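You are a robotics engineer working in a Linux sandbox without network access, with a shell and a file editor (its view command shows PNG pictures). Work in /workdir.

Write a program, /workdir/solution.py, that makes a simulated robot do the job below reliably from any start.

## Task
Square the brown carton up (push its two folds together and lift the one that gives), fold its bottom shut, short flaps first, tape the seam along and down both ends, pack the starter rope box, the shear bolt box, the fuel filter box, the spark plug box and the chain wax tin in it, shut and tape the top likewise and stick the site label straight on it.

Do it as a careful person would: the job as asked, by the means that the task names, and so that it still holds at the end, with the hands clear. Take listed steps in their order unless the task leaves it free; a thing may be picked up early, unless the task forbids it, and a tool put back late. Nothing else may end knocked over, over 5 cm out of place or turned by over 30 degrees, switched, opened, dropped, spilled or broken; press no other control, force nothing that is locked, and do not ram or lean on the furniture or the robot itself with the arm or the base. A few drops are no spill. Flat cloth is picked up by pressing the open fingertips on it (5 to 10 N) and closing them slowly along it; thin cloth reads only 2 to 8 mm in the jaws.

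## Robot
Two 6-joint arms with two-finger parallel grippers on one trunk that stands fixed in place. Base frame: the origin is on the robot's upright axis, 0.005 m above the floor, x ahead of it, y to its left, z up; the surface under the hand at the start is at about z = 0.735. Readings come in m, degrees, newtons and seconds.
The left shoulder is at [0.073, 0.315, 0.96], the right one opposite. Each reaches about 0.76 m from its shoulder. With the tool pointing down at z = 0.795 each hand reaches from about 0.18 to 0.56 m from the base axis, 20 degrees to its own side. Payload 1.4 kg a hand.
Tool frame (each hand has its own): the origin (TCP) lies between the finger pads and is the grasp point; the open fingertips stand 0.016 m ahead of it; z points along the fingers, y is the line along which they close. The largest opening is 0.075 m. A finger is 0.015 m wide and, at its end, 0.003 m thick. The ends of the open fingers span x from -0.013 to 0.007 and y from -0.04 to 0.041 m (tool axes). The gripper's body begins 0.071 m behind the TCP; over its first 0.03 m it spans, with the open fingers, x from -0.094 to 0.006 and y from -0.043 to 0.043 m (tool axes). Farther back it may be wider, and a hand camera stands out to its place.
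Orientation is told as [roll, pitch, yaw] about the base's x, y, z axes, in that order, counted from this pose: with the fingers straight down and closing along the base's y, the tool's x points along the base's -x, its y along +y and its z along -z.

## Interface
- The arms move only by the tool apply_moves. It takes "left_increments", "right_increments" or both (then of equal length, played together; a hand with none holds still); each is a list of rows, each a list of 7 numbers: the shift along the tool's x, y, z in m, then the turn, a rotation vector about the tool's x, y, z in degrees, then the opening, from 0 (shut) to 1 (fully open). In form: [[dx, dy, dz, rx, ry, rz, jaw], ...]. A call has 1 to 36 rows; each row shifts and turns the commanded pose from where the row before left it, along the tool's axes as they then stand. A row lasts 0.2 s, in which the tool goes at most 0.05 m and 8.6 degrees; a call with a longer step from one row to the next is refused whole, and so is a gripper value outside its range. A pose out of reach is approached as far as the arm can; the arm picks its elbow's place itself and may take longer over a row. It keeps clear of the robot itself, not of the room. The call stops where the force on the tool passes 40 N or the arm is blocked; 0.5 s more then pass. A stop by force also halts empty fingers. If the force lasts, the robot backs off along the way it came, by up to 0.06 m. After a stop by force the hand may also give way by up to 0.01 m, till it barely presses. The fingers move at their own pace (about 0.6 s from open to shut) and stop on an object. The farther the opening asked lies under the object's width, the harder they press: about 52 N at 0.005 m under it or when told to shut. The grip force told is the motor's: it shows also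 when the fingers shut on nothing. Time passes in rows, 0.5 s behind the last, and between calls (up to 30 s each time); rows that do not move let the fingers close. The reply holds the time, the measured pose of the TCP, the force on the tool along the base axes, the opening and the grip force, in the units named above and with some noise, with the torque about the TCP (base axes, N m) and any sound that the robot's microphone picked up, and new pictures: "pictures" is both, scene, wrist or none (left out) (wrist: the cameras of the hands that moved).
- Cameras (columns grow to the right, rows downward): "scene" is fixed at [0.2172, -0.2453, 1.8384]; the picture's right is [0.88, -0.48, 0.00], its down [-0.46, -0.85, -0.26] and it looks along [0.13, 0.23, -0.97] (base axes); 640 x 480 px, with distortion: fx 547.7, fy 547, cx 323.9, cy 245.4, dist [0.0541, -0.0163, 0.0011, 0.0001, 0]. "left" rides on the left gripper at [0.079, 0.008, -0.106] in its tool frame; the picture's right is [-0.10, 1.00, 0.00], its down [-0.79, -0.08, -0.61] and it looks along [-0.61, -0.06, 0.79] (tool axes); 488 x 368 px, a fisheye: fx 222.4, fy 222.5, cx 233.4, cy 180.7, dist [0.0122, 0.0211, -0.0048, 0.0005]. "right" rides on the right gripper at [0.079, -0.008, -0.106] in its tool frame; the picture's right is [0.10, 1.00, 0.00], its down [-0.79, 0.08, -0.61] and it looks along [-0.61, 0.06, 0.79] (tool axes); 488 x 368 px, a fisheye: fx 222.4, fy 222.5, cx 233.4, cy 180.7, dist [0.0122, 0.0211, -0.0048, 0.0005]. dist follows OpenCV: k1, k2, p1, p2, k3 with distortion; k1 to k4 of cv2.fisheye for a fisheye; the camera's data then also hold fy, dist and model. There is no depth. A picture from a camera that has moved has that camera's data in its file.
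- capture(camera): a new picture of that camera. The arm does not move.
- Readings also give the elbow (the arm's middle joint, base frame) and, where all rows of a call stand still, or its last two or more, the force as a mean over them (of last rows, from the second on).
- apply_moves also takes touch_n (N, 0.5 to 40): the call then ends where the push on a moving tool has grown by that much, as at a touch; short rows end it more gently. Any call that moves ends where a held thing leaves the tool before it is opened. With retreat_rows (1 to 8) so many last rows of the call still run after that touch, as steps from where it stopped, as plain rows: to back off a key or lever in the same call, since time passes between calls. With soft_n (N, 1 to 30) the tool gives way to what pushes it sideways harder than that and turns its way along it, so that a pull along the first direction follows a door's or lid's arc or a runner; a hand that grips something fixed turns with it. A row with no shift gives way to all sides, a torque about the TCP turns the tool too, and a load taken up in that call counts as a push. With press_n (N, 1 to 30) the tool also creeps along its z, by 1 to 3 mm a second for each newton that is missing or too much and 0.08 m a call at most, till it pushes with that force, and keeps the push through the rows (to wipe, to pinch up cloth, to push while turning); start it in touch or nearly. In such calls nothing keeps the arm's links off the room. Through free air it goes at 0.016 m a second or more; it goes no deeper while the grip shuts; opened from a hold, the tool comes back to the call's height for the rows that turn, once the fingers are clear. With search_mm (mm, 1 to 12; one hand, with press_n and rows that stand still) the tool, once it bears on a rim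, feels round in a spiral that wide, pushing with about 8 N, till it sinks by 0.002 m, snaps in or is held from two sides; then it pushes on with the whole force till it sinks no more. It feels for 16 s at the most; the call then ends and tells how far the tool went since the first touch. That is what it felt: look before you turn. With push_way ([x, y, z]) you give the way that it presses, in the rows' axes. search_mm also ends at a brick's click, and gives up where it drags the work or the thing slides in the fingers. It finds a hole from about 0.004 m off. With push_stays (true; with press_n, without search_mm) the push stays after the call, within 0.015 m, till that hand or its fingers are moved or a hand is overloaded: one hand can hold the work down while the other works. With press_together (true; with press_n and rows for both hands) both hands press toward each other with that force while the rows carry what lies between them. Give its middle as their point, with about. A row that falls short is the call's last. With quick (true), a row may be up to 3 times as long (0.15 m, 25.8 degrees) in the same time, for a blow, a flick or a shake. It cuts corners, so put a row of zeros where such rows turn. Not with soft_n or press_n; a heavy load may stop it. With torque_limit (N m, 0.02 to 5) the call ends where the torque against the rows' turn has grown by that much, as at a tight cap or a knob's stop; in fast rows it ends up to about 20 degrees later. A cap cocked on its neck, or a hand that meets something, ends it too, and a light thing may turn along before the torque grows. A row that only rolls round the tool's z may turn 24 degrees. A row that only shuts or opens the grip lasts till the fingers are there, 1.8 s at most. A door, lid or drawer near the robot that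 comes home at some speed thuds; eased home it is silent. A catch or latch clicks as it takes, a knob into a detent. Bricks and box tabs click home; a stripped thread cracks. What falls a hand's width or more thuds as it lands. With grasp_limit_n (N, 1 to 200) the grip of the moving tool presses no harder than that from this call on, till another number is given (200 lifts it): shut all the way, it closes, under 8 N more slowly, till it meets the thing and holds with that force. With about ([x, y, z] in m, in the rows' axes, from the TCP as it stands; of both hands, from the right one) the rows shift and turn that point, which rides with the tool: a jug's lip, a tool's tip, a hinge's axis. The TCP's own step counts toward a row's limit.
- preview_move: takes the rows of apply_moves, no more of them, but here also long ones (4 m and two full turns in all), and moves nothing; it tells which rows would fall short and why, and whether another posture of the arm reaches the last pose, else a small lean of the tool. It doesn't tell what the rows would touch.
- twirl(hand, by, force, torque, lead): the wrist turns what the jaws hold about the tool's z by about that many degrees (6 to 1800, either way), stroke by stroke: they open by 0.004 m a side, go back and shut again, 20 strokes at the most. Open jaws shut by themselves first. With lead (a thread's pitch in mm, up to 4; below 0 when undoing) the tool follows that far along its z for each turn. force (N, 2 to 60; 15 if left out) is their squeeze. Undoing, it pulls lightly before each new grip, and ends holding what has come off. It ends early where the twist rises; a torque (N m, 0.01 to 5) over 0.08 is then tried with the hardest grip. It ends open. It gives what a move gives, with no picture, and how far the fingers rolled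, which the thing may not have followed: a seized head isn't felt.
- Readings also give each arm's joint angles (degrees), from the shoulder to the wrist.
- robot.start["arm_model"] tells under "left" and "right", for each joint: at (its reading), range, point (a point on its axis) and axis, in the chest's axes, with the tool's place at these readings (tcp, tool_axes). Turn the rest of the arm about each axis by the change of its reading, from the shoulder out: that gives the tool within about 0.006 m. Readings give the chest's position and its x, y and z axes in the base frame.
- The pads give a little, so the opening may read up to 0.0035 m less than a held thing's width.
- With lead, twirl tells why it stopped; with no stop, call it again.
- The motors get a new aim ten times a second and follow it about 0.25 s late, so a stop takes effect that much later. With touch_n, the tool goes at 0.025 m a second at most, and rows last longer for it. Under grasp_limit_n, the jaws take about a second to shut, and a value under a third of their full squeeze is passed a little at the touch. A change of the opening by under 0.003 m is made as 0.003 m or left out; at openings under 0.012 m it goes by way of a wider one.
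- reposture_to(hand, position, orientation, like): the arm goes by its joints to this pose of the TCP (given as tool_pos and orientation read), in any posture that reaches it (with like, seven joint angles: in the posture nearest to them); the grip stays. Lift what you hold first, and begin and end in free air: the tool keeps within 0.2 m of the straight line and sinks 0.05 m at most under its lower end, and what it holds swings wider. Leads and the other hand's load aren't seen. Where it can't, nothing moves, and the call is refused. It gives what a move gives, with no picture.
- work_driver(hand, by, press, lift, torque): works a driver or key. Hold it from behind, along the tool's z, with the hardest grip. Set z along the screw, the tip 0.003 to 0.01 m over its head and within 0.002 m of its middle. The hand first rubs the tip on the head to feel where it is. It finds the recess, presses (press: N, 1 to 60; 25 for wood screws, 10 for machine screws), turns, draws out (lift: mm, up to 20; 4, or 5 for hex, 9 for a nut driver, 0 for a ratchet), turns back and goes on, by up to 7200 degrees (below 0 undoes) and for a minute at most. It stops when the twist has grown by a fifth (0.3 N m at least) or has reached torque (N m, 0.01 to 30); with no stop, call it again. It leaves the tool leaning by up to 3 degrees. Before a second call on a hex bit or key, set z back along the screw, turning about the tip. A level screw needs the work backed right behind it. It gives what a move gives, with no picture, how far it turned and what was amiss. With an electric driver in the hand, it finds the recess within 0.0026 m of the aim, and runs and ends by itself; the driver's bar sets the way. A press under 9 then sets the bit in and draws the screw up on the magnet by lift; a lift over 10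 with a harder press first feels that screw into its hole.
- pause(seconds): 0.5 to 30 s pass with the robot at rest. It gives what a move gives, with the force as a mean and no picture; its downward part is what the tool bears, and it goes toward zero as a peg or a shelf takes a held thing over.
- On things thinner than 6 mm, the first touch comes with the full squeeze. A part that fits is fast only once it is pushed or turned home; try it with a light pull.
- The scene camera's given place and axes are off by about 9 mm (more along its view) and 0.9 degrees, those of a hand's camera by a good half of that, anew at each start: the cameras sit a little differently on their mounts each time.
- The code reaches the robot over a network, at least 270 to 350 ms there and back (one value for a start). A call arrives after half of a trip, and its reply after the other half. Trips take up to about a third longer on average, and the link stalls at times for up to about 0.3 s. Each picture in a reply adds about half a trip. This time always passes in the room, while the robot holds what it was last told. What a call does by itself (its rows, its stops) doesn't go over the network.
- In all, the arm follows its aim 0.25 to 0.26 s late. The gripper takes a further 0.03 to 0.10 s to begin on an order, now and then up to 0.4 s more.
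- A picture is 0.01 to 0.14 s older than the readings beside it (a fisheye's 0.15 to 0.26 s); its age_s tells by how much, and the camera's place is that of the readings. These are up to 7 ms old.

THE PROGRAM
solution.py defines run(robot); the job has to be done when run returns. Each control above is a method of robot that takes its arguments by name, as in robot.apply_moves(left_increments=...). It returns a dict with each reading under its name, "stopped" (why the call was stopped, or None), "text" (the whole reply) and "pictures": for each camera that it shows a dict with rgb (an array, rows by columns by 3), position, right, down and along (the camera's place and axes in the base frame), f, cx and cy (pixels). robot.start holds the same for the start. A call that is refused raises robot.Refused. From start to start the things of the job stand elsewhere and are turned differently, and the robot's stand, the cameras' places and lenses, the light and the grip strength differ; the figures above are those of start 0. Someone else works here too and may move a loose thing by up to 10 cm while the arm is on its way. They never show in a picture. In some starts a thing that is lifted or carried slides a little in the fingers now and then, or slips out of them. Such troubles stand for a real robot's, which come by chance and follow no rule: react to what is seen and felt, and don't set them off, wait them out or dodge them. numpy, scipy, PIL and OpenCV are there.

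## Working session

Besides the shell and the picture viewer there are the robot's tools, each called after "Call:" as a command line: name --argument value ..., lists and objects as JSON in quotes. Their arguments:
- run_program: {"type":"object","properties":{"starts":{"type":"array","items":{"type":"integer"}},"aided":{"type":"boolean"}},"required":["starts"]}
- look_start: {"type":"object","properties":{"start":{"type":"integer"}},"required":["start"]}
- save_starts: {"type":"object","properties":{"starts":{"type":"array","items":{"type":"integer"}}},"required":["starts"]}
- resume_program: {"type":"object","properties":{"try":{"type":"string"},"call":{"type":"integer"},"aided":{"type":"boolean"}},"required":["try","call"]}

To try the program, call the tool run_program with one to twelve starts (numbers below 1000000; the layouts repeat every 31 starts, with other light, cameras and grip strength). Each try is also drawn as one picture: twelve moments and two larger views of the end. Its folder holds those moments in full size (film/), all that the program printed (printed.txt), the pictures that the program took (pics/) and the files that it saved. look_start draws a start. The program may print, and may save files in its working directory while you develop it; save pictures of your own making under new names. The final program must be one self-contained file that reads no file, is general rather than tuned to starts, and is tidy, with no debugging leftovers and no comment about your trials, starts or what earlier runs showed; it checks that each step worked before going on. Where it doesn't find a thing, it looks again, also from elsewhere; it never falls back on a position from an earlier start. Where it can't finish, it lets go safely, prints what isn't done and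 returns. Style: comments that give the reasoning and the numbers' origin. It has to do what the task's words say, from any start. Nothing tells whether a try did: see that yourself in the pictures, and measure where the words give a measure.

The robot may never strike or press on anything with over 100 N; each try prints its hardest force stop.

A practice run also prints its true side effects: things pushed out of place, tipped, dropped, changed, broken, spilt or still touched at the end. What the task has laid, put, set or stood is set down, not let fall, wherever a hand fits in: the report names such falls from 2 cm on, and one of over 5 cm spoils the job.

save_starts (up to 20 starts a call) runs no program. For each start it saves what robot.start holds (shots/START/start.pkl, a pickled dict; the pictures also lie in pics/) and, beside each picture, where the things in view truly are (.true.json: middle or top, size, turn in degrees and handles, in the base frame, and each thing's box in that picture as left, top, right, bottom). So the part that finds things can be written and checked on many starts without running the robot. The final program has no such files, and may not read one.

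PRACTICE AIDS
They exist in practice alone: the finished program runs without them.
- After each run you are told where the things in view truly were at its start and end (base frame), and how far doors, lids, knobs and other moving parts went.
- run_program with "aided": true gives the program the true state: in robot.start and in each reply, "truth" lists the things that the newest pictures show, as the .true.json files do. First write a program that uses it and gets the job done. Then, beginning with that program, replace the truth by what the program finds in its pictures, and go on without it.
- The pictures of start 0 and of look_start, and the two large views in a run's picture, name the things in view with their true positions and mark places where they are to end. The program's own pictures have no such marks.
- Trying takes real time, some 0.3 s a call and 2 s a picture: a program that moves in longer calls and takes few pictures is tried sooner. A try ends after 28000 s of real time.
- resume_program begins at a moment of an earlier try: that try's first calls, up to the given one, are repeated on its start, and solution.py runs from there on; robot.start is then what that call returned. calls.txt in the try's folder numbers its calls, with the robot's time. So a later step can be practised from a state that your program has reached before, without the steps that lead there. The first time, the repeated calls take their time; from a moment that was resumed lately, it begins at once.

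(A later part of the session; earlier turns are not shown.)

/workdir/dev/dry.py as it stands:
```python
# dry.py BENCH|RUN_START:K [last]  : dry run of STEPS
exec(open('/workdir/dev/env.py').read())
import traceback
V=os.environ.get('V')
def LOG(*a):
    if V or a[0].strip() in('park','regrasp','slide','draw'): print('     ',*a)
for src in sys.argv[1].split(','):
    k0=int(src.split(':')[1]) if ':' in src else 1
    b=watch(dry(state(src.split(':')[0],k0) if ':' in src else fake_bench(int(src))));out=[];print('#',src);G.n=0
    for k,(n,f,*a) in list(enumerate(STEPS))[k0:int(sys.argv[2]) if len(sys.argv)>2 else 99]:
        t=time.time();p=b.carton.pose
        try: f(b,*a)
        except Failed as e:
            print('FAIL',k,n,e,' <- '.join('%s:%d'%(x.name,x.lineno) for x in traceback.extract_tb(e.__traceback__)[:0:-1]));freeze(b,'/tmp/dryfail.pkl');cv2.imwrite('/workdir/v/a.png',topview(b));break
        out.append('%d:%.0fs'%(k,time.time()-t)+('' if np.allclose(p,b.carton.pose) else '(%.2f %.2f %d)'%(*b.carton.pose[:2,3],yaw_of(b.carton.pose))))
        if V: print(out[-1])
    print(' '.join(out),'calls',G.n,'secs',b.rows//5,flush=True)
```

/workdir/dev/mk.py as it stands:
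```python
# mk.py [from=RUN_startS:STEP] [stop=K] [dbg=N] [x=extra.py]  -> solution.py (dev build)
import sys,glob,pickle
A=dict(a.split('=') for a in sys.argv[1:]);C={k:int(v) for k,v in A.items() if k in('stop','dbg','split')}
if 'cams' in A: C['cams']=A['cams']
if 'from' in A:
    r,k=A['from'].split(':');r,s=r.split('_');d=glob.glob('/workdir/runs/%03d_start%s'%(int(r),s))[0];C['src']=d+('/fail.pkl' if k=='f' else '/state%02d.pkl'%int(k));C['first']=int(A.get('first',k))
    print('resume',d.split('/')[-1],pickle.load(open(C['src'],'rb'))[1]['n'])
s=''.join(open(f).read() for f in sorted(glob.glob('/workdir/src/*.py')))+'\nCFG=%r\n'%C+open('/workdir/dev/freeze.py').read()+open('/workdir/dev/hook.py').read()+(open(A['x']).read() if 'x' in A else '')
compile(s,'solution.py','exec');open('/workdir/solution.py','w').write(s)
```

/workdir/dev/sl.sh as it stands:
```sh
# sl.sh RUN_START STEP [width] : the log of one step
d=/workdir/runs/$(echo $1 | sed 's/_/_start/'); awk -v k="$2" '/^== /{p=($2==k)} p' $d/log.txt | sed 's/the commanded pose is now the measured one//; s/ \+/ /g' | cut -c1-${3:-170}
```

```bash
cd /workdir && sh dev/sl.sh 161_221 15 120 | head -10; sh dev/sl.sh 158_212 15 150 | tail -n +25; sh dev/sl.sh 158_218 5 130
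```

```text
== 15 tape the top #317 t=0 cpu=0
 gauge #318 tape gun [0.92 0.712 4.861] 0.1556 326.3 False
 FAILED #318 the tape gun has swivelled in the jaws
 spot [ 0.44 -0.075] 18 0.015 
 regrasp tape gun
 touch |r e[ 32 -11 34] 9d F[0 0 1] g21
 down |r e[18 -6 20] 5d F[-1 1 -1] g21
 fit #325 tape gun [ 0.562 -0.414] [-10] m0.70 612 d[ 7 -1 2] 
 fit #327 tape gun [ 0.562 -0.414] [-12] m0.77 649 d[ 0 0 -1] 
 take tape gun |r e[-5 1 0] 0d F[-1 -1 3] g21
 first_part 1 False |r e[ 2 -1 4] 1d F[-5 2 -6] g21 =90 brown=[0.463, -0.032] 13
 along 4 False |r e[ 2 -3 1] 1d F[3 1 5] g21 =98 brown=[0.463, -0.032] 13
 to_edge 0 False |r e[3 0 7] 1d F[ 0 -1 -5] g21 =98 brown=[0.463, -0.032] 13
 round_edge 0 False |r e[-8 2 1] 2d F[-3 2 -2] g21 =98 brown=[0.463, -0.032] 13
 near_wall 1 False |r e[0 4 9] 2d F[-5 -1 -2] g21 =98 brown=[0.463, -0.032] 13
 tab_end 1 True |r e[-1 5 10] 2d F[-5 -2 -1] g21 =98 brown=[0.463, -0.032] 13
 cut 0 True |r e[-5 13 20] 4d F[-10 -1 1] g21 =98 brown=[0.463, -0.032] 13
 away 0 False |r e[-4 0 3] 1d F[ 2 -2 -6] g21 =98 brown=[0.463, -0.032] 13
 fit #334 carton [ 0.475 -0.105] [-167 90 90 90 90 90] m0.93 895 d[0 0 0] btf=90 fbf=90 ftf=90 ltf=96 lw=90 rtf=98 brown=[0.463, -0.032] 13
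 seam [-13 4 29 55 73 80 85 87 89 87 88]
 fit #336 carton [ 0.473 -0.102] [14 90 90 90 90 90] m0.80 566 d[-2 2 2] btf=90 ftf=90 rbf=89 rtf=98 brown=[0.463, -0.032] 13
 tab #336 [82 75]
 fit #338 carton [ 0.474 -0.104] [12 90 90 90 90 90] m0.75 644 d[-1 0 0] btf=90 fbf=90 ftf=90 lbf=89 ltf=96 lw=90 brown=[0.463, -0.032] 13
 tab #338 [63 60]
== 5 tape the bottom #96 t=357 cpu=53
 fit #98 tape gun [ 0.633 -0.278] [16] m0.77 531 d[1 0 0] 
 take tape gun |r e[-1 1 -3] 0d F[-2 0 0] g21
 fit #104 carton [ 0.475 -0.043] [-167 88 49 95 55 100] m0.75 1010 d[1 0 0] bbf=52 fbf=52 lbf=96 lw=87 rbf=94 brown=[0.466, 0.032]
 gauge #105 tape gun [1.494 0.933 0.354] 0.8547 227.8 False
 shut (18, 48, 14) |l e[-2 -2 2] 1d F[ 0 0 21] g34 bbf=90 fbf=90 lbf=96 rbf=94 brown=[0.462, 0.025] -171
 start 0 False |r e[ 0 1 -3] 1d F[ 7 2 -2] g21 94 brown=[0.462, 0.025] -171
 far_wall 0 False |r e[-3 -1 -7] 1d F[9 0 0] g21 94 brown=[0.462, 0.025] -171
 onto_top 0 False |r e[ 1 1 -2] 0d F[4 0 5] g21 94 brown=[0.462, 0.025] -171
 first_part 1 False |r e[2 2 1] 1d F[-6 0 -7] g21 94 brown=[0.462, 0.025] -171
 along 0 False |r e[1 1 3] 1d F[2 0 6] g21 94 brown=[0.463, 0.024] -171
 to_edge 0 False |r e[1 1 4] 1d F[-2 3 -6] g21 94 brown=[0.463, 0.024] -171
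 round_edge 0 False |r e[-5 -1 -4] 1d F[-1 -1 -2] g21 94 brown=[0.463, 0.024] -171
 near_wall 1 False |r e[-1 3 4] 1d F[-5 -3 -1] g21 94 brown=[0.463, 0.024] -171
 tab_end 0 False |r e[-1 4 5] 1d F[-5 -3 -2] g21 94 brown=[0.463, 0.024] -171
 cut 0 True |r e[-4 18 20] 4d F[-9 -2 -1] g21 94 brown=[0.463, 0.024] -171
 away 0 False |r e[-3 4 1] 1d F[ 0 0 -6] g21 94 brown=[0.463, 0.024] -171
 fit #123 carton NO [ 0.477 -0.061] [-168 90 90 90 90 90] m0.47 762 d[ 2 -17 0] bbf=47 fbf=53 lbf=96 lw=88 rbf=94 brown=[0.465, 0.
 fit #123 carton NO [ 0.477 -0.061] [-167 90 90 90 90 90] m0.52 734 d[ 2 -17 0] bbf=47 fbf=53 lbf=96 lw=88 rbf=94 brown=[0.465, 0.
 fit #127 carton [ 0.474 -0.058] [-168 90 90 90 90 90] m0.71 690 d[ -2 -15 -1] bbf=47 fbf=53 lbf=96 lw=88 rbf=94 brown=[0.465, 0.0
 seam [ 2 2 1 0 1 -1 0 0 2 1 0]
 FAILED #127 a part of the seam is bare
 fit #131 carton [ 0.474 -0.061] [-166 90 90 90 90 90] m0.56 887 d[ 0 -3 2] bbf=47 fbf=53 lbf=96 lw=88 rbf=94 brown=[0.465, 0.014]
 gauge #132 tape gun [-2.747 1.097 0.902] 0.8345 217.9 False
 shut (18, 48, 14) |l e[-2 -3 2] 1d F[ 2 -2 22] g34 bbf=90 fbf=90 lbf=96 rbf=96 brown=[0.462, 0.015] -169
 start 1 False |r e[ 0 1 -1] 0d F[ 1 1 -5] g21 97 brown=[0.462, 0.015] -169
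 far_wall 1 False |r e[ 0 0 -5] 1d F[ 3 0 -2] g21 97 brown=[0.462, 0.015] -169
 onto_top 1 False |r e[4 4 1] 1d F[4 0 6] g21 97 brown=[0.462, 0.015] -169
 first_part 1 False |r e[6 3 1] 1d F[ 8 -1 1] g21 97 brown=[0.462, 0.015] -169
 along 5 False |r e[ 5 -2 2] 1d F[2 1 5] g21 96 brown=[0.462, 0.015] -169
 to_edge 1 False |r e[ 4 -1 5] 1d F[ 0 0 -5] g21 96 brown=[0.462, 0.015] -169
 round_edge 1 False |r e[-6 -2 -4] 2d F[ 0 -2 -2] g21 96 brown=[0.462, 0.014] -169
 near_wall 1 False |r e[0 1 4] 1d F[-5 -2 -1] g21 96 brown=[0.462, 0.014] -169
 cut 0 True |r e[-2 8 8] 2d F[-6 -3 -1] g21 96 brown=[0.462, 0.015] -168
 away 0 False |r e[-3 -1 -1] 1d F[ 2 0 -4] g21 96 brown=[0.462, 0.014] -168
 fit #149 carton [ 0.471 -0.062] [-169 90 90 90 90 90] m0.80 545 d[-3 0 -3] bbf=90 fbf=90 lbf=96 lw=90 rbf=96 brown=[0.463, 0.014]
 seam [-25 -25 -27 -31 -17 22 63 76 81 84 80]
 fit #151 carton [ 0.472 -0.058] [12 90 90 90 90 90] m0.90 433 d[1 3 1] bbf=90 fbf=90 lbf=96 lw=90 rbf=96 brown=[0.463, 0.014] -16
 tab #151 [69 67]
 fit #153 carton [ 0.474 -0.057] [11 91 90 90 90 90] m0.76 618 d[2 4 0] bbf=90 fbf=90 lbf=96 rbf=96 brown=[0.463, 0.014] -168
 tab #153 [81 69]
```

```bash
cd /workdir && python3 dev/dry.py 9 2>&1 | tail -2 | cut -c1-300; python3 dev/final.py; wc -l solution.py; grep -n "LOG\|DBG\|truth\|open(" solution.py | head; sed -n 1,40p solution.py
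```

```text
        regrasp starter rope box
1:10s(0.46 -0.16 -67) 2:25s(0.34 -0.15 -90) 3:3s 4:5s(0.42 -0.13 -179) 5:2s 6:1s 7:4s(0.40 -0.12 180) 8:9s(0.36 -0.00 -90) 9:3s 10:3s 11:3s 12:3s 13:3s 14:6s(0.44 -0.03 -161) 15:3s 16:0s 17:2s 18:1s 19:0s calls 268 secs 925
unused arg facing tool
undefined set()
2831 lines; long: []
2831 solution.py
1902:def break_open(bench, stop, poke):
1950:    if not flat or break_open(bench, *(path[2] for path in paths.values())):
"""Square up a carton, fold and tape its bottom, pack it, fold and tape its top, label it.

The hands' cameras first look all round. That calibrates them and the arms, and outline models of the
things are then fitted to the pictures. Each step picks, from a family of paths for the hands, the one
with the most clearance; if there is none, it moves the carton or puts loose things aside. It looks
again just before it touches anything, checks its result by sight, touch or sound, and if that check
fails is tried anew from what is then seen.

Lengths are in metres, angles in degrees, forces in newtons; a pose is a 4 x 4 matrix. Places are
told in the table frame: the base frame, raised so that the table's top is at z = 0.
"""
import contextlib
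import copy
import itertools
from collections import namedtuple

import cv2
import numpy as np
from scipy.linalg import block_diag
from scipy.optimize import minimize
from scipy.sparse import coo_matrix
from scipy.sparse.csgraph import connected_components, dijkstra
from scipy.spatial.transform import Rotation


class Failed(Exception):
    """A step did not do what it should."""


# ---------------------------------------------------------------- geometry

X, Y, Z = np.eye(3)
inv = np.linalg.inv


def cos(degrees):
    return np.cos(np.radians(degrees))


def sin(degrees):
```

Call:
run_program --starts '[222,223,224,225,226,227,228,229,230,231,232,233]'

```text
start 222: the program ran to its end; ended at 1238 s after 361 calls; force stops 0; side effects: none; picture: runs/162_start222/film.png
truly, at the start (base frame, m): brown carton middle [0.436, 0.207, 0.738], turned -62.0 degrees; starter rope box middle [0.511, 0.591, 0.748], turned -161.0 degrees; brown carton inside top [0.397, 0.187, 0.814], turned -62.0 degrees; shear bolt box middle [0.299, 0.491, 0.751], turned 176.0 degrees; fuel filter box middle [0.42, 0.428, 0.755], turned -29.0 degrees; spark plug box middle [0.319, 0.376, 0.749], turned -142.0 degrees; chain wax tin middle [0.66, -0.261, 0.753], turned 1.0 degrees; site label middle [0.542, 0.478, 0.811], turned -94.0 degrees; brown carton back bottom flap middle [0.427, 0.033, 0.747], turned to 0.0 degrees (shut 90.0, open 0.0); brown carton front bottom flap middle [0.358, 0.166, 0.738], turned to 0.0 degrees (shut 90.0, open 0.0); brown carton left bottom flap middle [0.345, 0.199, 0.744], turned to 0.0 degrees (shut 90.0, open 0.0); brown carton right bottom flap middle [0.447, 0.004, 0.74], turned to -0.0 degrees (shut 90.0, open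 0.0); brown carton left wall middle [0.42, 0.238, 0.744], turned to 2.0 degrees (shut 90.0, open 0.0); label feeder middle [0.568, 0.476, 0.773], turned -94.0 degrees; brown carton left top flap middle [0.495, 0.278, 0.744], turned to 0.0 degrees (shut 90.0, open 0.0); brown carton back wall middle [0.506, 0.075, 0.747], turned to 178.0 degrees (shut 90.0, open 0.0)
truly, at the end (base frame, m): brown carton middle [0.469, -0.05, 0.788], turned -158.0 degrees; site label middle [0.449, 0.058, 0.841], turned -69.0 degrees; label feeder middle [0.567, 0.476, 0.773], turned -93.0 degrees
truly, parts that move: brown carton back bottom flap turns from 90 (shut) to 0 (open) degrees: 0 at the start, -7 to 90.5 on the way, 90 at the end; brown carton front bottom flap turns from 90 (shut) to 0 (open) degrees: 0 at the start, -1.5 to 90.6 on the way, 90 at the end; brown carton left bottom flap turns from 90 (shut) to 0 (open) degrees: 0 at the start, 0 to 156.1 on the way, 89.7 at the end; brown carton right bottom flap turns from 90 (shut) to 0 (open) degrees: -0 at the start, -1.1 to 164.2 on the way, 94.4 at the end; brown carton left wall turns from 90 (shut) to 0 (open) degrees: 2 at the start, 2 to 135 on the way, 91.6 at the end; brown carton left top flap turns from 90 (shut) to 0 (open) degrees: 0 at the start, -3.7 to 154.2 on the way, 91.8 at the end; brown carton back wall turns from 90 (shut) to 0 (open) degrees: 178 at the start, 45 to 178 on the way, 88.4 at the end; brown carton front top flap turns from 90 (shut) to 0 (open) degrees: 0 at the start, -0.8 to 90.5 on the way, 90.4 at the end
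Once more, since the fuel filter box is not where the hands expect it.

start 223: the program ran to its end; ended at 1344 s after 394 calls; force stops 0; side effects: none; picture: runs/162_start223/film.png
truly, at the start (base frame, m): brown carton middle [0.339, -0.128, 0.737], turned -89.0 degrees; starter rope box middle [0.447, 0.28, 0.748], turned 78.0 degrees; brown carton inside top [0.294, -0.128, 0.814], turned -89.0 degrees; shear bolt box middle [0.419, 0.166, 0.751], turned -9.0 degrees; fuel filter box middle [0.389, 0.079, 0.755], turned -55.0 degrees; spark plug box middle [0.301, 0.1, 0.749], turned -90.0 degrees; chain wax tin middle [0.166, -0.647, 0.753], turned -74.0 degrees; site label middle [0.542, -0.002, 0.811], turned -105.0 degrees; brown carton back wall middle [0.341, -0.277, 0.746], turned to 178.0 degrees (shut 90.0, open 0.0); brown carton back bottom flap middle [0.252, -0.278, 0.746], turned to 0.0 degrees (shut 90.0, open 0.0); brown carton back top flap middle [0.429, -0.276, 0.746], turned to 0.0 degrees (shut 90.0, open 0.0); brown carton front bottom flap middle [0.25, -0.129, 0.737], turned to 0.0 degrees (shut 90.0, open 0.0); brown carton left wall middle [0.339, -0.092, 0.744], turned to 2.0 degrees (shut 90.0, open 0.0); brown carton left bottom flap middle [0.254, -0.093, 0.744], turned to 0.0 degrees (shut 90.0, open 0.0); brown carton front top flap middle [0.428, -0.127, 0.737], turned to 0.0 degrees (shut 90.0, open 0.0); brown carton left top flap middle [0.423, -0.092, 0.744], turned to 0.0 degrees (shut 90.0, open 0.0)
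truly, at the end (base frame, m): brown carton middle [0.23, -0.046, 0.788], turned 94.0 degrees; starter rope box middle [0.35, -0.047, 0.753], turned -88.0 degrees; shear bolt box middle [0.353, -0.032, 0.779], turned -86.0 degrees; fuel filter box middle [0.254, -0.057, 0.76], turned -88.0 degrees; spark plug box middle [0.306, -0.052, 0.754], turned -87.0 degrees; chain wax tin middle [0.3, -0.037, 0.789], turned 83.0 degrees; site label middle [0.542, -0.002, 0.811], turned -105.0 degrees; red tape gun middle [0.305, -0.523, 0.765], turned -5.0 degrees
truly, parts that move: brown carton back wall turns from 90 (shut) to 0 (open) degrees: 178 at the start, 45 to 178 on the way, 87.7 at the end; brown carton back bottom flap turns from 90 (shut) to 0 (open) degrees: 0 at the start, -2.3 to 90.5 on the way, 90 at the end; brown carton back top flap turns from 90 (shut) to 0 (open) degrees: 0 at the start, -1.5 to 1.1 on the way, -1.4 at the end; brown carton front bottom flap turns from 90 (shut) to 0 (open) degrees: 0 at the start, -1.5 to 90.5 on the way, 90 at the end; brown carton left wall turns from 90 (shut) to 0 (open) degrees: 2 at the start, 2 to 135 on the way, 92.3 at the end; brown carton left bottom flap turns from 90 (shut) to 0 (open) degrees: 0 at the start, 0 to 161.1 on the way, 89.7 at the end; brown carton front top flap turns from 90 (shut) to 0 (open) degrees: 0 at the start, 0 to 18.6 on the way, 5.3 at the end; brown carton left top flap turns from 90 (shut) to 0 (open) degrees: 0 at the start, -3.2 to 2.6 on the way, 1.4 at the end
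Once more, since there is no room to tip the carton.
Once more, since the tape has not run from end to end in one piece.
Once more, since a flap still stands.
Once more, since a flap still stands.
Once more, since a flap still stands.
Once more, since a flap still stands.
Once more, since a flap still stands.
Giving up, since a flap still stands. Not done: fold the top's short flaps; fold the top's long flaps; tape the top; put the tape gun back; lay the label on; press it down; take the hands away

start 224: the program ran to its end; ended at 1215 s after 360 calls; force stops 0; side effects: none; picture: runs/162_start224/film.png
truly, at the start (base frame, m): brown carton middle [0.478, -0.014, 0.751], turned -99.0 degrees; starter rope box middle [0.599, 0.325, 0.761], turned -32.0 degrees; brown carton inside top [0.433, -0.007, 0.828], turned -99.0 degrees; shear bolt box middle [0.437, 0.295, 0.764], turned -82.0 degrees; fuel filter box middle [0.459, 0.157, 0.768], turned 83.0 degrees; spark plug box middle [0.372, 0.16, 0.762], turned -161.0 degrees; chain wax tin middle [0.293, -0.494, 0.767], turned 180.0 degrees; site label middle [0.616, 0.181, 0.824], turned -99.0 degrees; red tape gun middle [0.442, -0.382, 0.778], turned -3.0 degrees; brown carton right bottom flap middle [0.364, -0.183, 0.754], turned to -0.0 degrees (shut 90.0, open 0.0); brown carton back bottom flap middle [0.366, -0.148, 0.76], turned to 0.0 degrees (shut 90.0, open 0.0); brown carton back wall middle [0.453, -0.162, 0.76], turned to 178.0 degrees (shut 90.0, open 0.0); brown carton back top flap middle [0.541, -0.176, 0.76], turned to 0.0 degrees (shut 90.0, open 0.0)
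truly, at the end (base frame, m): brown carton middle [0.419, 0.009, 0.802], turned 15.0 degrees; site label middle [0.469, -0.024, 0.854], turned -75.0 degrees; red tape gun middle [0.439, -0.379, 0.778], turned -3.0 degrees
truly, parts that move: brown carton right bottom flap turns from 90 (shut) to 0 (open) degrees: -0 at the start, -0 to 161.3 on the way, 89.9 at the end; brown carton back bottom flap turns from 90 (shut) to 0 (open) degrees: 0 at the start, -5.6 to 90.8 on the way, 90 at the end; brown carton back wall turns from 90 (shut) to 0 (open) degrees: 178 at the start, 45 to 178 on the way, 89.6 at the end; brown carton back top flap turns from 90 (shut) to 0 (open) degrees: 0 at the start, -0.9 to 90.8 on the way, 90.7 at the end; brown carton left bottom flap turns from 90 (shut) to 0 (open) degrees: 0 at the start, 0 to 163.6 on the way, 89.7 at the end; brown carton left wall turns from 90 (shut) to 0 (open) degrees: 2 at the start, 2 to 135 on the way, 90.4 at the end; brown carton front bottom flap turns from 90 (shut) to 0 (open) degrees: 0 at the start, -1.5 to 90.7 on the way, 90 at the end; brown carton right wall turns from 90 (shut) to 0 (open) degrees: 2 at the start, 2 to 135 on the way, 90.4 at the end

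start 225: the program ran to its end; ended at 1179 s after 348 calls; force stops 0; side effects: none; picture: runs/162_start225/film.png
truly, at the start (base frame, m): starter rope box middle [0.444, 0.215, 0.754], turned 88.0 degrees; brown carton inside top [0.436, 0.014, 0.82], turned -114.0 degrees; shear bolt box middle [0.32, 0.206, 0.757], turned 39.0 degrees; fuel filter box middle [0.397, 0.314, 0.761], turned -21.0 degrees; spark plug box middle [0.322, 0.073, 0.755], turned -94.0 degrees; chain wax tin middle [0.414, -0.569, 0.759], turned -140.0 degrees; site label middle [0.584, 0.201, 0.817], turned -77.0 degrees; brown carton back bottom flap middle [0.335, -0.105, 0.753], turned to 0.0 degrees (shut 90.0, open 0.0); brown carton back wall middle [0.417, -0.141, 0.753], turned to 178.0 degrees (shut 90.0, open 0.0); brown carton front bottom flap middle [0.395, 0.032, 0.743], turned to 0.0 degrees (shut 90.0, open 0.0); brown carton left bottom flap middle [0.413, 0.063, 0.75], turned to 0.0 degrees (shut 90.0, open 0.0); brown carton back top flap middle [0.498, -0.176, 0.753], turned to 0.0 degrees (shut 90.0, open 0.0); brown carton left wall middle [0.491, 0.029, 0.75], turned to 2.0 degrees (shut 90.0, open 0.0); label feeder middle [0.609, 0.207, 0.779], turned -77.0 degrees; brown carton front top flap middle [0.558, -0.039, 0.743], turned to 0.0 degrees (shut 90.0, open 0.0); brown carton left top flap middle [0.569, -0.005, 0.75], turned to 0.0 degrees (shut 90.0, open 0.0)
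truly, at the end (base frame, m): brown carton middle [0.411, 0.03, 0.794], turned 26.0 degrees; site label middle [0.461, 0.001, 0.847], turned -65.0 degrees; red tape gun middle [0.401, -0.366, 0.771], turned -5.0 degrees
truly, parts that move: brown carton back bottom flap turns from 90 (shut) to 0 (open) degrees: 0 at the start, -5.1 to 90.6 on the way, 90 at the end; brown carton back wall turns from 90 (shut) to 0 (open) degrees: 178 at the start, 45 to 178 on the way, 88.8 at the end; brown carton front bottom flap turns from 90 (shut) to 0 (open) degrees: 0 at the start, -1.5 to 90.6 on the way, 90 at the end; brown carton left bottom flap turns from 90 (shut) to 0 (open) degrees: 0 at the start, 0 to 160.6 on the way, 89.7 at the end; brown carton back top flap turns from 90 (shut) to 0 (open) degrees: 0 at the start, -0.2 to 90.5 on the way, 90.3 at the end; brown carton left wall turns from 90 (shut) to 0 (open) degrees: 2 at the start, 2 to 135 on the way, 91.2 at the end; brown carton front top flap turns from 90 (shut) to 0 (open) degrees: 0 at the start, -0.5 to 90.5 on the way, 90.5 at the end; brown carton left top flap turns from 90 (shut) to 0 (open) degrees: 0 at the start, -1.5 to 155.4 on the way, 92.4 at the end

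start 226: the program ran to its end; ended at 1293 s after 390 calls; force stops 0; side effects: none; picture: runs/162_start226/film.png
truly, at the start (base frame, m): brown carton middle [0.425, -0.078, 0.747], turned -67.0 degrees; starter rope box middle [0.667, 0.333, 0.757], turned -86.0 degrees; brown carton inside top [0.384, -0.096, 0.824], turned -67.0 degrees; shear bolt box middle [0.435, 0.279, 0.76], turned -81.0 degrees; fuel filter box middle [0.534, 0.159, 0.764], turned 98.0 degrees; spark plug box middle [0.409, 0.148, 0.758], turned -103.0 degrees; chain wax tin middle [0.571, -0.555, 0.763], turned 37.0 degrees; site label middle [0.642, 0.148, 0.82], turned -95.0 degrees; brown carton left bottom flap middle [0.333, -0.079, 0.753], turned to 0.0 degrees (shut 90.0, open 0.0); brown carton front bottom flap middle [0.344, -0.113, 0.747], turned to 0.0 degrees (shut 90.0, open 0.0); brown carton left wall middle [0.412, -0.046, 0.753], turned to 2.0 degrees (shut 90.0, open 0.0); brown carton back bottom flap middle [0.403, -0.251, 0.756], turned to 0.0 degrees (shut 90.0, open 0.0); brown carton back wall middle [0.484, -0.216, 0.756], turned to 178.0 degrees (shut 90.0, open 0.0); brown carton left top flap middle [0.49, -0.012, 0.753], turned to 0.0 degrees (shut 90.0, open 0.0); brown carton front top flap middle [0.507, -0.043, 0.747], turned to 0.0 degrees (shut 90.0, open 0.0); brown carton back top flap middle [0.566, -0.181, 0.756], turned to 0.0 degrees (shut 90.0, open 0.0)
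truly, at the end (base frame, m): brown carton middle [0.434, 0.002, 0.798], turned 15.0 degrees; site label middle [0.464, -0.039, 0.85], turned -76.0 degrees; red tape gun middle [0.483, -0.387, 0.774], turned -13.0 degrees
truly, parts that move: brown carton left bottom flap turns from 90 (shut) to 0 (open) degrees: 0 at the start, 0 to 163.3 on the way, 89.7 at the end; brown carton front bottom flap turns from 90 (shut) to 0 (open) degrees: 0 at the start, -1.5 to 90.5 on the way, 90 at the end; brown carton left wall turns from 90 (shut) to 0 (open) degrees: 2 at the start, 2 to 135 on the way, 91.8 at the end; brown carton back bottom flap turns from 90 (shut) to 0 (open) degrees: 0 at the start, -6.8 to 90.6 on the way, 90 at the end; brown carton back wall turns from 90 (shut) to 0 (open) degrees: 178 at the start, 45 to 178 on the way, 88.2 at the end; brown carton left top flap turns from 90 (shut) to 0 (open) degrees: 0 at the start, 0 to 155.7 on the way, 92.6 at the end; brown carton front top flap turns from 90 (shut) to 0 (open) degrees: 0 at the start, -0.7 to 90.6 on the way, 90.6 at the end; brown carton back top flap turns from 90 (shut) to 0 (open) degrees: 0 at the start, -1.5 to 90.4 on the way, 90.3 at the end
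Once more, since a move ended early (stopped in row 5 (left hand): the held thing left the tool; the commanded pose is now the measured one).

start 227: the program ran to its end; ended at 314 s after 91 calls; force stops 0; side effects: none; picture: runs/162_start227/film.png
truly, at the start (base frame, m): brown carton middle [0.426, 0.021, 0.737], turned -101.0 degrees; starter rope box middle [0.487, 0.37, 0.747], turned -33.0 degrees; brown carton inside top [0.382, 0.029, 0.814], turned -101.0 degrees; shear bolt box middle [0.371, 0.429, 0.75], turned -177.0 degrees; fuel filter box middle [0.416, 0.199, 0.754], turned 159.0 degrees; spark plug box middle [0.403, 0.295, 0.748], turned 174.0 degrees; chain wax tin middle [0.207, -0.452, 0.753], turned 79.0 degrees; site label middle [0.569, 0.213, 0.811], turned -101.0 degrees; brown carton back bottom flap middle [0.311, -0.11, 0.746], turned to 0.0 degrees (shut 90.0, open 0.0); brown carton right bottom flap middle [0.308, -0.146, 0.74], turned to -0.0 degrees (shut 90.0, open 0.0); brown carton back wall middle [0.398, -0.127, 0.746], turned to 178.0 degrees (shut 90.0, open 0.0); brown carton front bottom flap middle [0.339, 0.037, 0.737], turned to 0.0 degrees (shut 90.0, open 0.0); brown carton right wall middle [0.392, -0.162, 0.74], turned to 2.0 degrees (shut 90.0, open 0.0); brown carton left bottom flap middle [0.349, 0.071, 0.744], turned to 0.0 degrees (shut 90.0, open 0.0); brown carton left wall middle [0.432, 0.055, 0.744], turned to 2.0 degrees (shut 90.0, open 0.0); brown carton back top flap middle [0.486, -0.143, 0.746], turned to 0.0 degrees (shut 90.0, open 0.0)
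truly, at the end (base frame, m): brown carton middle [0.367, 0.01, 0.737], turned -127.0 degrees; shear bolt box middle [0.371, 0.429, 0.75], turned -177.0 degrees; fuel filter box middle [0.454, 0.499, 0.754], turned 172.0 degrees; chain wax tin middle [0.207, -0.452, 0.753], turned 79.0 degrees; red tape gun middle [0.546, -0.395, 0.764], turned -12.0 degrees
truly, parts that move: brown carton back bottom flap turns from 90 (shut) to 0 (open) degrees: 0 at the start, -12.9 to 1.2 on the way, 1.2 at the end; brown carton right bottom flap turns from 90 (shut) to 0 (open) degrees: -0 at the start, -0 to 0.6 on the way, 0.6 at the end; brown carton back wall turns from 90 (shut) to 0 (open) degrees: 178 at the start, 45 to 178 on the way, 118.7 at the end; brown carton front bottom flap turns from 90 (shut) to 0 (open) degrees: 0 at the start, 0 to 1.4 on the way, 1 at the end; brown carton right wall turns from 90 (shut) to 0 (open) degrees: 2 at the start, 2 to 135 on the way, 61.3 at the end; brown carton left bottom flap turns from 90 (shut) to 0 (open) degrees: 0 at the start, 0 to 0.8 on the way, 0.8 at the end; brown carton left wall turns from 90 (shut) to 0 (open) degrees: 2 at the start, 2 to 135 on the way, 61.3 at the end; brown carton back top flap turns from 90 (shut) to 0 (open) degrees: 0 at the start, 0 to 0.1 on the way, 0.1 at the end
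While tipping the carton, a move ended early (stopped in row 8 (right hand): the held thing left the tool; the commanded pose is now the measured one).
Once more, since the carton did not tip over.
Once more, since there is no room to carry the carton.
Once more, since there is no room to carry the carton.
Once more, since the carton is not where the hands expect it.
Once more, since there is no room to square the carton up.
Giving up, since there is no room to square the carton up. Not done: stand it on end; fold the bottom's short flaps; fold the bottom's long flaps; tape the bottom; lay the tape gun down; turn the carton over; pack the starter rope box; pack the shear bolt box; pack the fuel filter box; pack the spark plug box; pack the chain wax tin; fold the top's short flaps; fold the top's long flaps; tape the top; put the tape gun back; lay the label on; press it down; take the hands away

start 228: the program ran to its end; ended at 1236 s after 361 calls; force stops 0; side effects: none; picture: runs/162_start228/film.png
truly, at the start (base frame, m): brown carton middle [0.377, 0.217, 0.742], turned -79.0 degrees; starter rope box middle [0.42, 0.606, 0.752], turned 15.0 degrees; brown carton inside top [0.333, 0.209, 0.819], turned -79.0 degrees; shear bolt box middle [0.243, 0.533, 0.755], turned -125.0 degrees; fuel filter box middle [0.424, 0.437, 0.759], turned -138.0 degrees; spark plug box middle [0.307, 0.438, 0.753], turned -81.0 degrees; chain wax tin middle [0.606, -0.359, 0.758], turned 6.0 degrees; site label middle [0.561, 0.429, 0.816], turned -74.0 degrees; brown carton back bottom flap middle [0.318, 0.053, 0.751], turned to 0.0 degrees (shut 90.0, open 0.0); brown carton back wall middle [0.405, 0.07, 0.751], turned to 178.0 degrees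 (shut 90.0, open 0.0); brown carton front bottom flap middle [0.29, 0.2, 0.742], turned to 0.0 degrees (shut 90.0, open 0.0); brown carton left bottom flap middle [0.287, 0.236, 0.749], turned to 0.0 degrees (shut 90.0, open 0.0); brown carton left wall middle [0.37, 0.252, 0.749], turned to 2.0 degrees (shut 90.0, open 0.0); brown carton back top flap middle [0.493, 0.087, 0.751], turned to 0.0 degrees (shut 90.0, open 0.0); brown carton left top flap middle [0.453, 0.268, 0.749], turned to 0.0 degrees (shut 90.0, open 0.0); brown carton front top flap middle [0.464, 0.234, 0.742], turned to 0.0 degrees (shut 90.0, open 0.0)
truly, at the end (base frame, m): brown carton middle [0.401, 0.104, 0.793], turned 27.0 degrees; site label middle [0.436, 0.069, 0.845], turned -63.0 degrees; label feeder middle [0.586, 0.436, 0.778], turned -74.0 degrees
truly, parts that move: brown carton back bottom flap turns from 90 (shut) to 0 (open) degrees: 0 at the start, -7.5 to 90.5 on the way, 90 at the end; brown carton back wall turns from 90 (shut) to 0 (open) degrees: 178 at the start, 45 to 178 on the way, 88.2 at the end; brown carton front bottom flap turns from 90 (shut) to 0 (open) degrees: 0 at the start, -1.5 to 90.5 on the way, 90 at the end; brown carton left bottom flap turns from 90 (shut) to 0 (open) degrees: 0 at the start, 0 to 157.7 on the way, 89.7 at the end; brown carton left wall turns from 90 (shut) to 0 (open) degrees: 2 at the start, 2 to 135 on the way, 91.8 at the end; brown carton back top flap turns from 90 (shut) to 0 (open) degrees: 0 at the start, -1.5 to 90.5 on the way, 90.4 at the end; brown carton left top flap turns from 90 (shut) to 0 (open) degrees: 0 at the start, 0 to 159 on the way, 94.6 at the end; brown carton front top flap turns from 90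 (shut) to 0 (open) degrees: 0 at the start, 0 to 90.4 on the way, 90.3 at the end
Once more, since the chain wax tin is not where the hands expect it.

start 229: the program ran to its end; ended at 1181 s after 348 calls; force stops 0; side effects: none; picture: runs/162_start229/film.png
truly, at the start (base frame, m): brown carton middle [0.482, 0.042, 0.746], turned -79.0 degrees; starter rope box middle [0.415, 0.433, 0.756], turned -138.0 degrees; brown carton inside top [0.438, 0.033, 0.823], turned -79.0 degrees; shear bolt box middle [0.319, 0.295, 0.759], turned -115.0 degrees; fuel filter box middle [0.458, 0.204, 0.763], turned 147.0 degrees; spark plug box middle [0.337, 0.201, 0.757], turned 58.0 degrees; chain wax tin middle [0.509, -0.464, 0.762], turned -122.0 degrees; site label middle [0.542, 0.274, 0.819], turned -79.0 degrees; brown carton back bottom flap middle [0.425, -0.122, 0.755], turned to 0.0 degrees (shut 90.0, open 0.0); brown carton front bottom flap middle [0.395, 0.025, 0.746], turned to 0.0 degrees (shut 90.0, open 0.0); brown carton left bottom flap middle [0.392, 0.06, 0.752], turned to 0.0 degrees (shut 90.0, open 0.0); brown carton right bottom flap middle [0.436, -0.156, 0.748], turned to -0.0 degrees (shut 90.0, open 0.0); brown carton back wall middle [0.512, -0.105, 0.755], turned to 178.0 degrees (shut 90.0, open 0.0); brown carton left wall middle [0.475, 0.077, 0.752], turned to 2.0 degrees (shut 90.0, open 0.0); brown carton right wall middle [0.519, -0.139, 0.748], turned to 2.0 degrees (shut 90.0, open 0.0); brown carton back top flap middle [0.599, -0.087, 0.755], turned to 0.0 degrees (shut 90.0, open 0.0)
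truly, at the end (base frame, m): brown carton middle [0.472, -0.065, 0.796], turned -154.0 degrees; site label middle [0.461, 0.05, 0.849], turned -64.0 degrees
truly, parts that move: brown carton back bottom flap turns from 90 (shut) to 0 (open) degrees: 0 at the start, -5.9 to 90.5 on the way, 90 at the end; brown carton front bottom flap turns from 90 (shut) to 0 (open) degrees: 0 at the start, -1.5 to 90.5 on the way, 90 at the end; brown carton left bottom flap turns from 90 (shut) to 0 (open) degrees: 0 at the start, 0 to 161.9 on the way, 93.4 at the end; brown carton right bottom flap turns from 90 (shut) to 0 (open) degrees: -0 at the start, -0 to 159.7 on the way, 89.7 at the end; brown carton back wall turns from 90 (shut) to 0 (open) degrees: 178 at the start, 45 to 178 on the way, 87.9 at the end; brown carton left wall turns from 90 (shut) to 0 (open) degrees: 2 at the start, 2 to 135 on the way, 92.1 at the end; brown carton right wall turns from 90 (shut) to 0 (open) degrees: 2 at the start, 2 to 135 on the way, 92.1 at the end; brown carton back top flap turns from 90 (shut) to 0 (open) degrees: 0 at the start, -1 to 90.5 on the way, 90.5 at the end
Once more, since a move ended early (stopped in row 3 (left hand): the held thing left the tool; the commanded pose is now the measured one).

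start 230: the program ran to its end; ended at 1302 s after 392 calls; force stops 0; side effects: none; picture: runs/162_start230/film.png
truly, at the start (base frame, m): brown carton middle [0.48, -0.114, 0.734], turned -84.0 degrees; starter rope box middle [0.614, 0.073, 0.744], turned 46.0 degrees; brown carton inside top [0.436, -0.118, 0.81], turned -84.0 degrees; shear bolt box middle [0.616, 0.177, 0.747], turned -107.0 degrees; fuel filter box middle [0.731, 0.265, 0.751], turned 164.0 degrees; spark plug box middle [0.484, 0.085, 0.745], turned -55.0 degrees; chain wax tin middle [0.34, -0.551, 0.749], turned -76.0 degrees; site label middle [0.742, 0.076, 0.807], turned -78.0 degrees; brown carton left bottom flap middle [0.392, -0.088, 0.74], turned to 0.0 degrees (shut 90.0, open 0.0); brown carton front bottom flap middle [0.392, -0.123, 0.734], turned to 0.0 degrees (shut 90.0, open 0.0); brown carton back bottom flap middle [0.407, -0.272, 0.743], turned to 0.0 degrees (shut 90.0, open 0.0); brown carton left wall middle [0.477, -0.079, 0.74], turned to 2.0 degrees (shut 90.0, open 0.0); brown carton back wall middle [0.495, -0.263, 0.743], turned to 178.0 degrees (shut 90.0, open 0.0); brown carton left top flap middle [0.561, -0.07, 0.74], turned to 0.0 degrees (shut 90.0, open 0.0); brown carton front top flap middle [0.568, -0.105, 0.734], turned to 0.0 degrees (shut 90.0, open 0.0); brown carton back top flap middle [0.584, -0.254, 0.743], turned to 0.0 degrees (shut 90.0, open 0.0)
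truly, at the end (base frame, m): brown carton middle [0.511, -0.218, 0.784], turned -172.0 degrees; site label middle [0.52, -0.106, 0.837], turned -83.0 degrees; red tape gun middle [0.584, -0.519, 0.761], turned -19.0 degrees
truly, parts that move: brown carton left bottom flap turns from 90 (shut) to 0 (open) degrees: 0 at the start, 0 to 159.4 on the way, 89.9 at the end; brown carton front bottom flap turns from 90 (shut) to 0 (open) degrees: 0 at the start, -1.5 to 90.5 on the way, 90 at the end; brown carton back bottom flap turns from 90 (shut) to 0 (open) degrees: 0 at the start, -5.8 to 90.5 on the way, 90 at the end; brown carton left wall turns from 90 (shut) to 0 (open) degrees: 2 at the start, 2 to 135 on the way, 92 at the end; brown carton back wall turns from 90 (shut) to 0 (open) degrees: 178 at the start, 45 to 178 on the way, 88 at the end; brown carton left top flap turns from 90 (shut) to 0 (open) degrees: 0 at the start, 0 to 159.5 on the way, 95.1 at the end; brown carton front top flap turns from 90 (shut) to 0 (open) degrees: 0 at the start, -0.7 to 90.4 on the way, 90.3 at the end; brown carton back top flap turns from 90 (shut) to 0 (open) degrees: 0 at the start, -1 to 90.5 on the way, 90.4 at the end

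start 231: the program ran to its end; ended at 1329 s after 392 calls; force stops 0; side effects: none; picture: runs/162_start231/film.png
truly, at the start (base frame, m): brown carton middle [0.451, 0.227, 0.743], turned -67.0 degrees; starter rope box middle [0.409, 0.528, 0.753], turned -15.0 degrees; brown carton inside top [0.41, 0.209, 0.819], turned -67.0 degrees; shear bolt box middle [0.283, 0.592, 0.756], turned -103.0 degrees; fuel filter box middle [0.647, 0.272, 0.76], turned -122.0 degrees; spark plug box middle [0.365, 0.397, 0.754], turned 110.0 degrees; chain wax tin middle [0.546, -0.352, 0.758], turned 127.0 degrees; site label middle [0.54, 0.498, 0.816], turned -67.0 degrees; brown carton back bottom flap middle [0.429, 0.054, 0.752], turned to 0.0 degrees (shut 90.0, open 0.0); brown carton front bottom flap middle [0.369, 0.192, 0.743], turned to 0.0 degrees (shut 90.0, open 0.0); brown carton left bottom flap middle [0.359, 0.225, 0.749], turned to 0.0 degrees (shut 90.0, open 0.0); brown carton back wall middle [0.51, 0.089, 0.752], turned to 178.0 degrees (shut 90.0, open 0.0); brown carton left wall middle [0.437, 0.259, 0.749], turned to 2.0 degrees (shut 90.0, open 0.0); brown carton back top flap middle [0.592, 0.125, 0.752], turned to 0.0 degrees (shut 90.0, open 0.0); red tape gun middle [0.619, -0.086, 0.77], turned 37.0 degrees; brown carton front top flap middle [0.532, 0.262, 0.743], turned to 0.0 degrees (shut 90.0, open 0.0)
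truly, at the end (base frame, m): brown carton middle [0.472, 0.143, 0.793], turned 1.0 degrees; site label middle [0.469, 0.099, 0.846], turned -89.0 degrees; label feeder middle [0.563, 0.509, 0.778], turned -67.0 degrees
truly, parts that move: brown carton back bottom flap turns from 90 (shut) to 0 (open) degrees: 0 at the start, -7.4 to 90.5 on the way, 90 at the end; brown carton front bottom flap turns from 90 (shut) to 0 (open) degrees: 0 at the start, -1.5 to 90.5 on the way, 90 at the end; brown carton left bottom flap turns from 90 (shut) to 0 (open) degrees: 0 at the start, 0 to 159.7 on the way, 89.7 at the end; brown carton back wall turns from 90 (shut) to 0 (open) degrees: 178 at the start, 45 to 178 on the way, 88.2 at the end; brown carton left wall turns from 90 (shut) to 0 (open) degrees: 2 at the start, 2 to 135 on the way, 91.8 at the end; brown carton back top flap turns from 90 (shut) to 0 (open) degrees: 0 at the start, -0.6 to 90.4 on the way, 90.3 at the end; brown carton front top flap turns from 90 (shut) to 0 (open) degrees: 0 at the start, -0.5 to 90.6 on the way, 90.5 at the end; brown carton left top flap turns from 90 (shut) to 0 (open) degrees: 0 at the start, 0 to 151.3 on the way, 91.8 at the end

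start 232: the program ran to its end; ended at 1188 s after 348 calls; force stops 0; side effects: none; picture: runs/162_start232/film.png
truly, at the start (base frame, m): brown carton middle [0.444, 0.006, 0.742], turned -90.0 degrees; starter rope box middle [0.311, 0.406, 0.752], turned -1.0 degrees; brown carton inside top [0.399, 0.006, 0.818], turned -90.0 degrees; shear bolt box middle [0.491, 0.366, 0.755], turned -61.0 degrees; fuel filter box middle [0.382, 0.215, 0.759], turned -123.0 degrees; spark plug box middle [0.28, 0.161, 0.753], turned -91.0 degrees; chain wax tin middle [0.332, -0.509, 0.757], turned 132.0 degrees; site label middle [0.55, 0.22, 0.815], turned -90.0 degrees; brown carton back bottom flap middle [0.355, -0.144, 0.751], turned to 0.0 degrees (shut 90.0, open 0.0); brown carton front bottom flap middle [0.355, 0.006, 0.742], turned to 0.0 degrees (shut 90.0, open 0.0); brown carton back wall middle [0.443, -0.144, 0.751], turned to 178.0 degrees (shut 90.0, open 0.0); brown carton left bottom flap middle [0.359, 0.041, 0.748], turned to 0.0 degrees (shut 90.0, open 0.0); brown carton left wall middle [0.444, 0.041, 0.748], turned to 2.0 degrees (shut 90.0, open 0.0); brown carton back top flap middle [0.532, -0.145, 0.751], turned to 0.0 degrees (shut 90.0, open 0.0); brown carton front top flap middle [0.533, 0.005, 0.742], turned to 0.0 degrees (shut 90.0, open 0.0); brown carton left top flap middle [0.529, 0.04, 0.748], turned to 0.0 degrees (shut 90.0, open 0.0)
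truly, at the end (base frame, m): brown carton middle [0.419, 0.029, 0.792], turned 15.0 degrees; site label middle [0.466, -0.008, 0.844], turned -77.0 degrees; red tape gun middle [0.463, -0.364, 0.769], turned 6.0 degrees
truly, parts that move: brown carton back bottom flap turns from 90 (shut) to 0 (open) degrees: 0 at the start, -5 to 90.8 on the way, 90 at the end; brown carton front bottom flap turns from 90 (shut) to 0 (open) degrees: 0 at the start, -1.5 to 90.8 on the way, 90 at the end; brown carton back wall turns from 90 (shut) to 0 (open) degrees: 178 at the start, 45 to 178 on the way, 89.9 at the end; brown carton left bottom flap turns from 90 (shut) to 0 (open) degrees: 0 at the start, 0 to 160.1 on the way, 89.7 at the end; brown carton left wall turns from 90 (shut) to 0 (open) degrees: 2 at the start, 2 to 135 on the way, 90.1 at the end; brown carton back top flap turns from 90 (shut) to 0 (open) degrees: 0 at the start, -1.2 to 90.7 on the way, 90.6 at the end; brown carton front top flap turns from 90 (shut) to 0 (open) degrees: 0 at the start, -0.4 to 90.8 on the way, 90.7 at the end; brown carton left top flap turns from 90 (shut) to 0 (open) degrees: 0 at the start, -1.2 to 160.2 on the way, 95.9 at the end

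start 233: the program ran to its end; ended at 1459 s after 452 calls; force stops 0; side effects: none; picture: runs/162_start233/film.png
truly, at the start (base frame, m): brown carton middle [0.497, 0.008, 0.749], turned -94.0 degrees; starter rope box middle [0.668, 0.324, 0.759], turned 161.0 degrees; brown carton inside top [0.453, 0.011, 0.826], turned -94.0 degrees; shear bolt box middle [0.466, 0.366, 0.762], turned 62.0 degrees; fuel filter box middle [0.513, 0.233, 0.766], turned 7.0 degrees; spark plug box middle [0.43, 0.241, 0.76], turned -104.0 degrees; chain wax tin middle [0.47, -0.524, 0.765], turned 138.0 degrees; site label middle [0.653, 0.2, 0.823], turned -113.0 degrees; brown carton back bottom flap middle [0.399, -0.135, 0.758], turned to 0.0 degrees (shut 90.0, open 0.0); brown carton front bottom flap middle [0.408, 0.014, 0.749], turned to 0.0 degrees (shut 90.0, open 0.0); brown carton back wall middle [0.487, -0.141, 0.758], turned to 178.0 degrees (shut 90.0, open 0.0); brown carton left bottom flap middle [0.415, 0.049, 0.756], turned to 0.0 degrees (shut 90.0, open 0.0); brown carton left wall middle [0.499, 0.043, 0.756], turned to 2.0 degrees (shut 90.0, open 0.0); brown carton back top flap middle [0.576, -0.147, 0.758], turned to 0.0 degrees (shut 90.0, open 0.0); brown carton front top flap middle [0.586, 0.003, 0.749], turned to 0.0 degrees (shut 90.0, open 0.0); brown carton left top flap middle [0.584, 0.038, 0.756], turned to 0.0 degrees (shut 90.0, open 0.0)
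truly, at the end (base frame, m): brown carton middle [0.464, 0.008, 0.8], turned 10.0 degrees; site label middle [0.653, 0.2, 0.823], turned -113.0 degrees; red tape gun middle [0.506, -0.355, 0.776], turned 3.0 degrees
truly, parts that move: brown carton back bottom flap turns from 90 (shut) to 0 (open) degrees: 0 at the start, -5 to 90.5 on the way, 90 at the end; brown carton front bottom flap turns from 90 (shut) to 0 (open) degrees: 0 at the start, -1.5 to 90.5 on the way, 90 at the end; brown carton back wall turns from 90 (shut) to 0 (open) degrees: 178 at the start, 45 to 178 on the way, 88.3 at the end; brown carton left bottom flap turns from 90 (shut) to 0 (open) degrees: 0 at the start, 0 to 162.2 on the way, 89.7 at the end; brown carton left wall turns from 90 (shut) to 0 (open) degrees: 2 at the start, 2 to 135 on the way, 91.7 at the end; brown carton back top flap turns from 90 (shut) to 0 (open) degrees: 0 at the start, -2.3 to 90.5 on the way, 90.4 at the end; brown carton front top flap turns from 90 (shut) to 0 (open) degrees: 0 at the start, -1.1 to 90.5 on the way, 90.5 at the end; brown carton left top flap turns from 90 (shut) to 0 (open) degrees: 0 at the start, 0 to 156.8 on the way, 93.5 at the end
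Once more, since the tape has not run from end to end in one piece.
Once more, since the tape has not run from end to end in one piece.
Once more, since the tape has not run from end to end in one piece.
Once more, since the tape has not run from end to end in one piece.
Once more, since the tape has not run from end to end in one piece.
Giving up, since the tape has not run from end to end in one piece. Not done: tape the top; put the tape gun back; lay the label on; press it down; take the hands away
```

```bash
cd /workdir && python3 dev/mk.py dbg=0; for s in 223 227 233; do ls runs/162_start$s; ls runs/162_start$s/pics | grep png | tail -30 | tr '\n' ' '; echo; done; cat runs/162_start223/pics/$(ls runs/162_start223/pics | grep json | tail -1) | cut -c1-900
```

```text
calls.txt
film
film.png
pics
printed.txt
solution.py
387_left.png 387_right.png 389_left.png 389_right.png 394_left.png 394_right.png 400_left.png 400_right.png 405_left.png 405_right.png 407_left.png 407_right.png 412_left.png 412_right.png 414_left.png 414_right.png 420_left.png 420_right.png 425_left.png 425_right.png 430_left.png 430_right.png 432_left.png 432_right.png 437_left.png 437_right.png 440_left.png 440_right.png 445_left.png 445_right.png 
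calls.txt
film
film.png
pics
printed.txt
solution.py
019_left.png 019_right.png 022_left.png 022_right.png 025_left.png 025_right.png 028_left.png 038_left.png 042_right.png 052_right.png 055_left.png 055_right.png 057_left.png 057_right.png 060_left.png 060_right.png 073_left.png 073_right.png 077_left.png 077_right.png 089_left.png 089_right.png 094_left.png 094_right.png 096_left.png 096_right.png 107_left.png 107_right.png 111_left.png 111_right.png 
calls.txt
film
film.png
pics
printed.txt
solution.py
342_right.png 347_left.png 347_right.png 349_right.png 356_left.png 356_right.png 357_right.png 377_left.png 381_left.png 381_right.png 382_right.png 402_left.png 406_left.png 406_right.png 407_right.png 427_left.png 431_left.png 433_left.png 433_right.png 434_right.png 454_left.png 458_left.png 458_right.png 459_right.png 478_left.png 482_left.png 482_right.png 483_right.png 502_left.png 508_right.png 
{"position": [0.2664, -0.2996, 1.0704], "right": [-0.9927, 0.1195, 0.0126], "down": [0.0767, 0.5497, 0.8318], "along": [0.0925, 0.8267, -0.5549], "f": 222.4, "cx": 233.4, "cy": 180.7, "fy": 222.5, "dist": [0.0122, 0.0211, -0.0048, 0.0005], "model": "fisheye", "age_s": 0.18}
```

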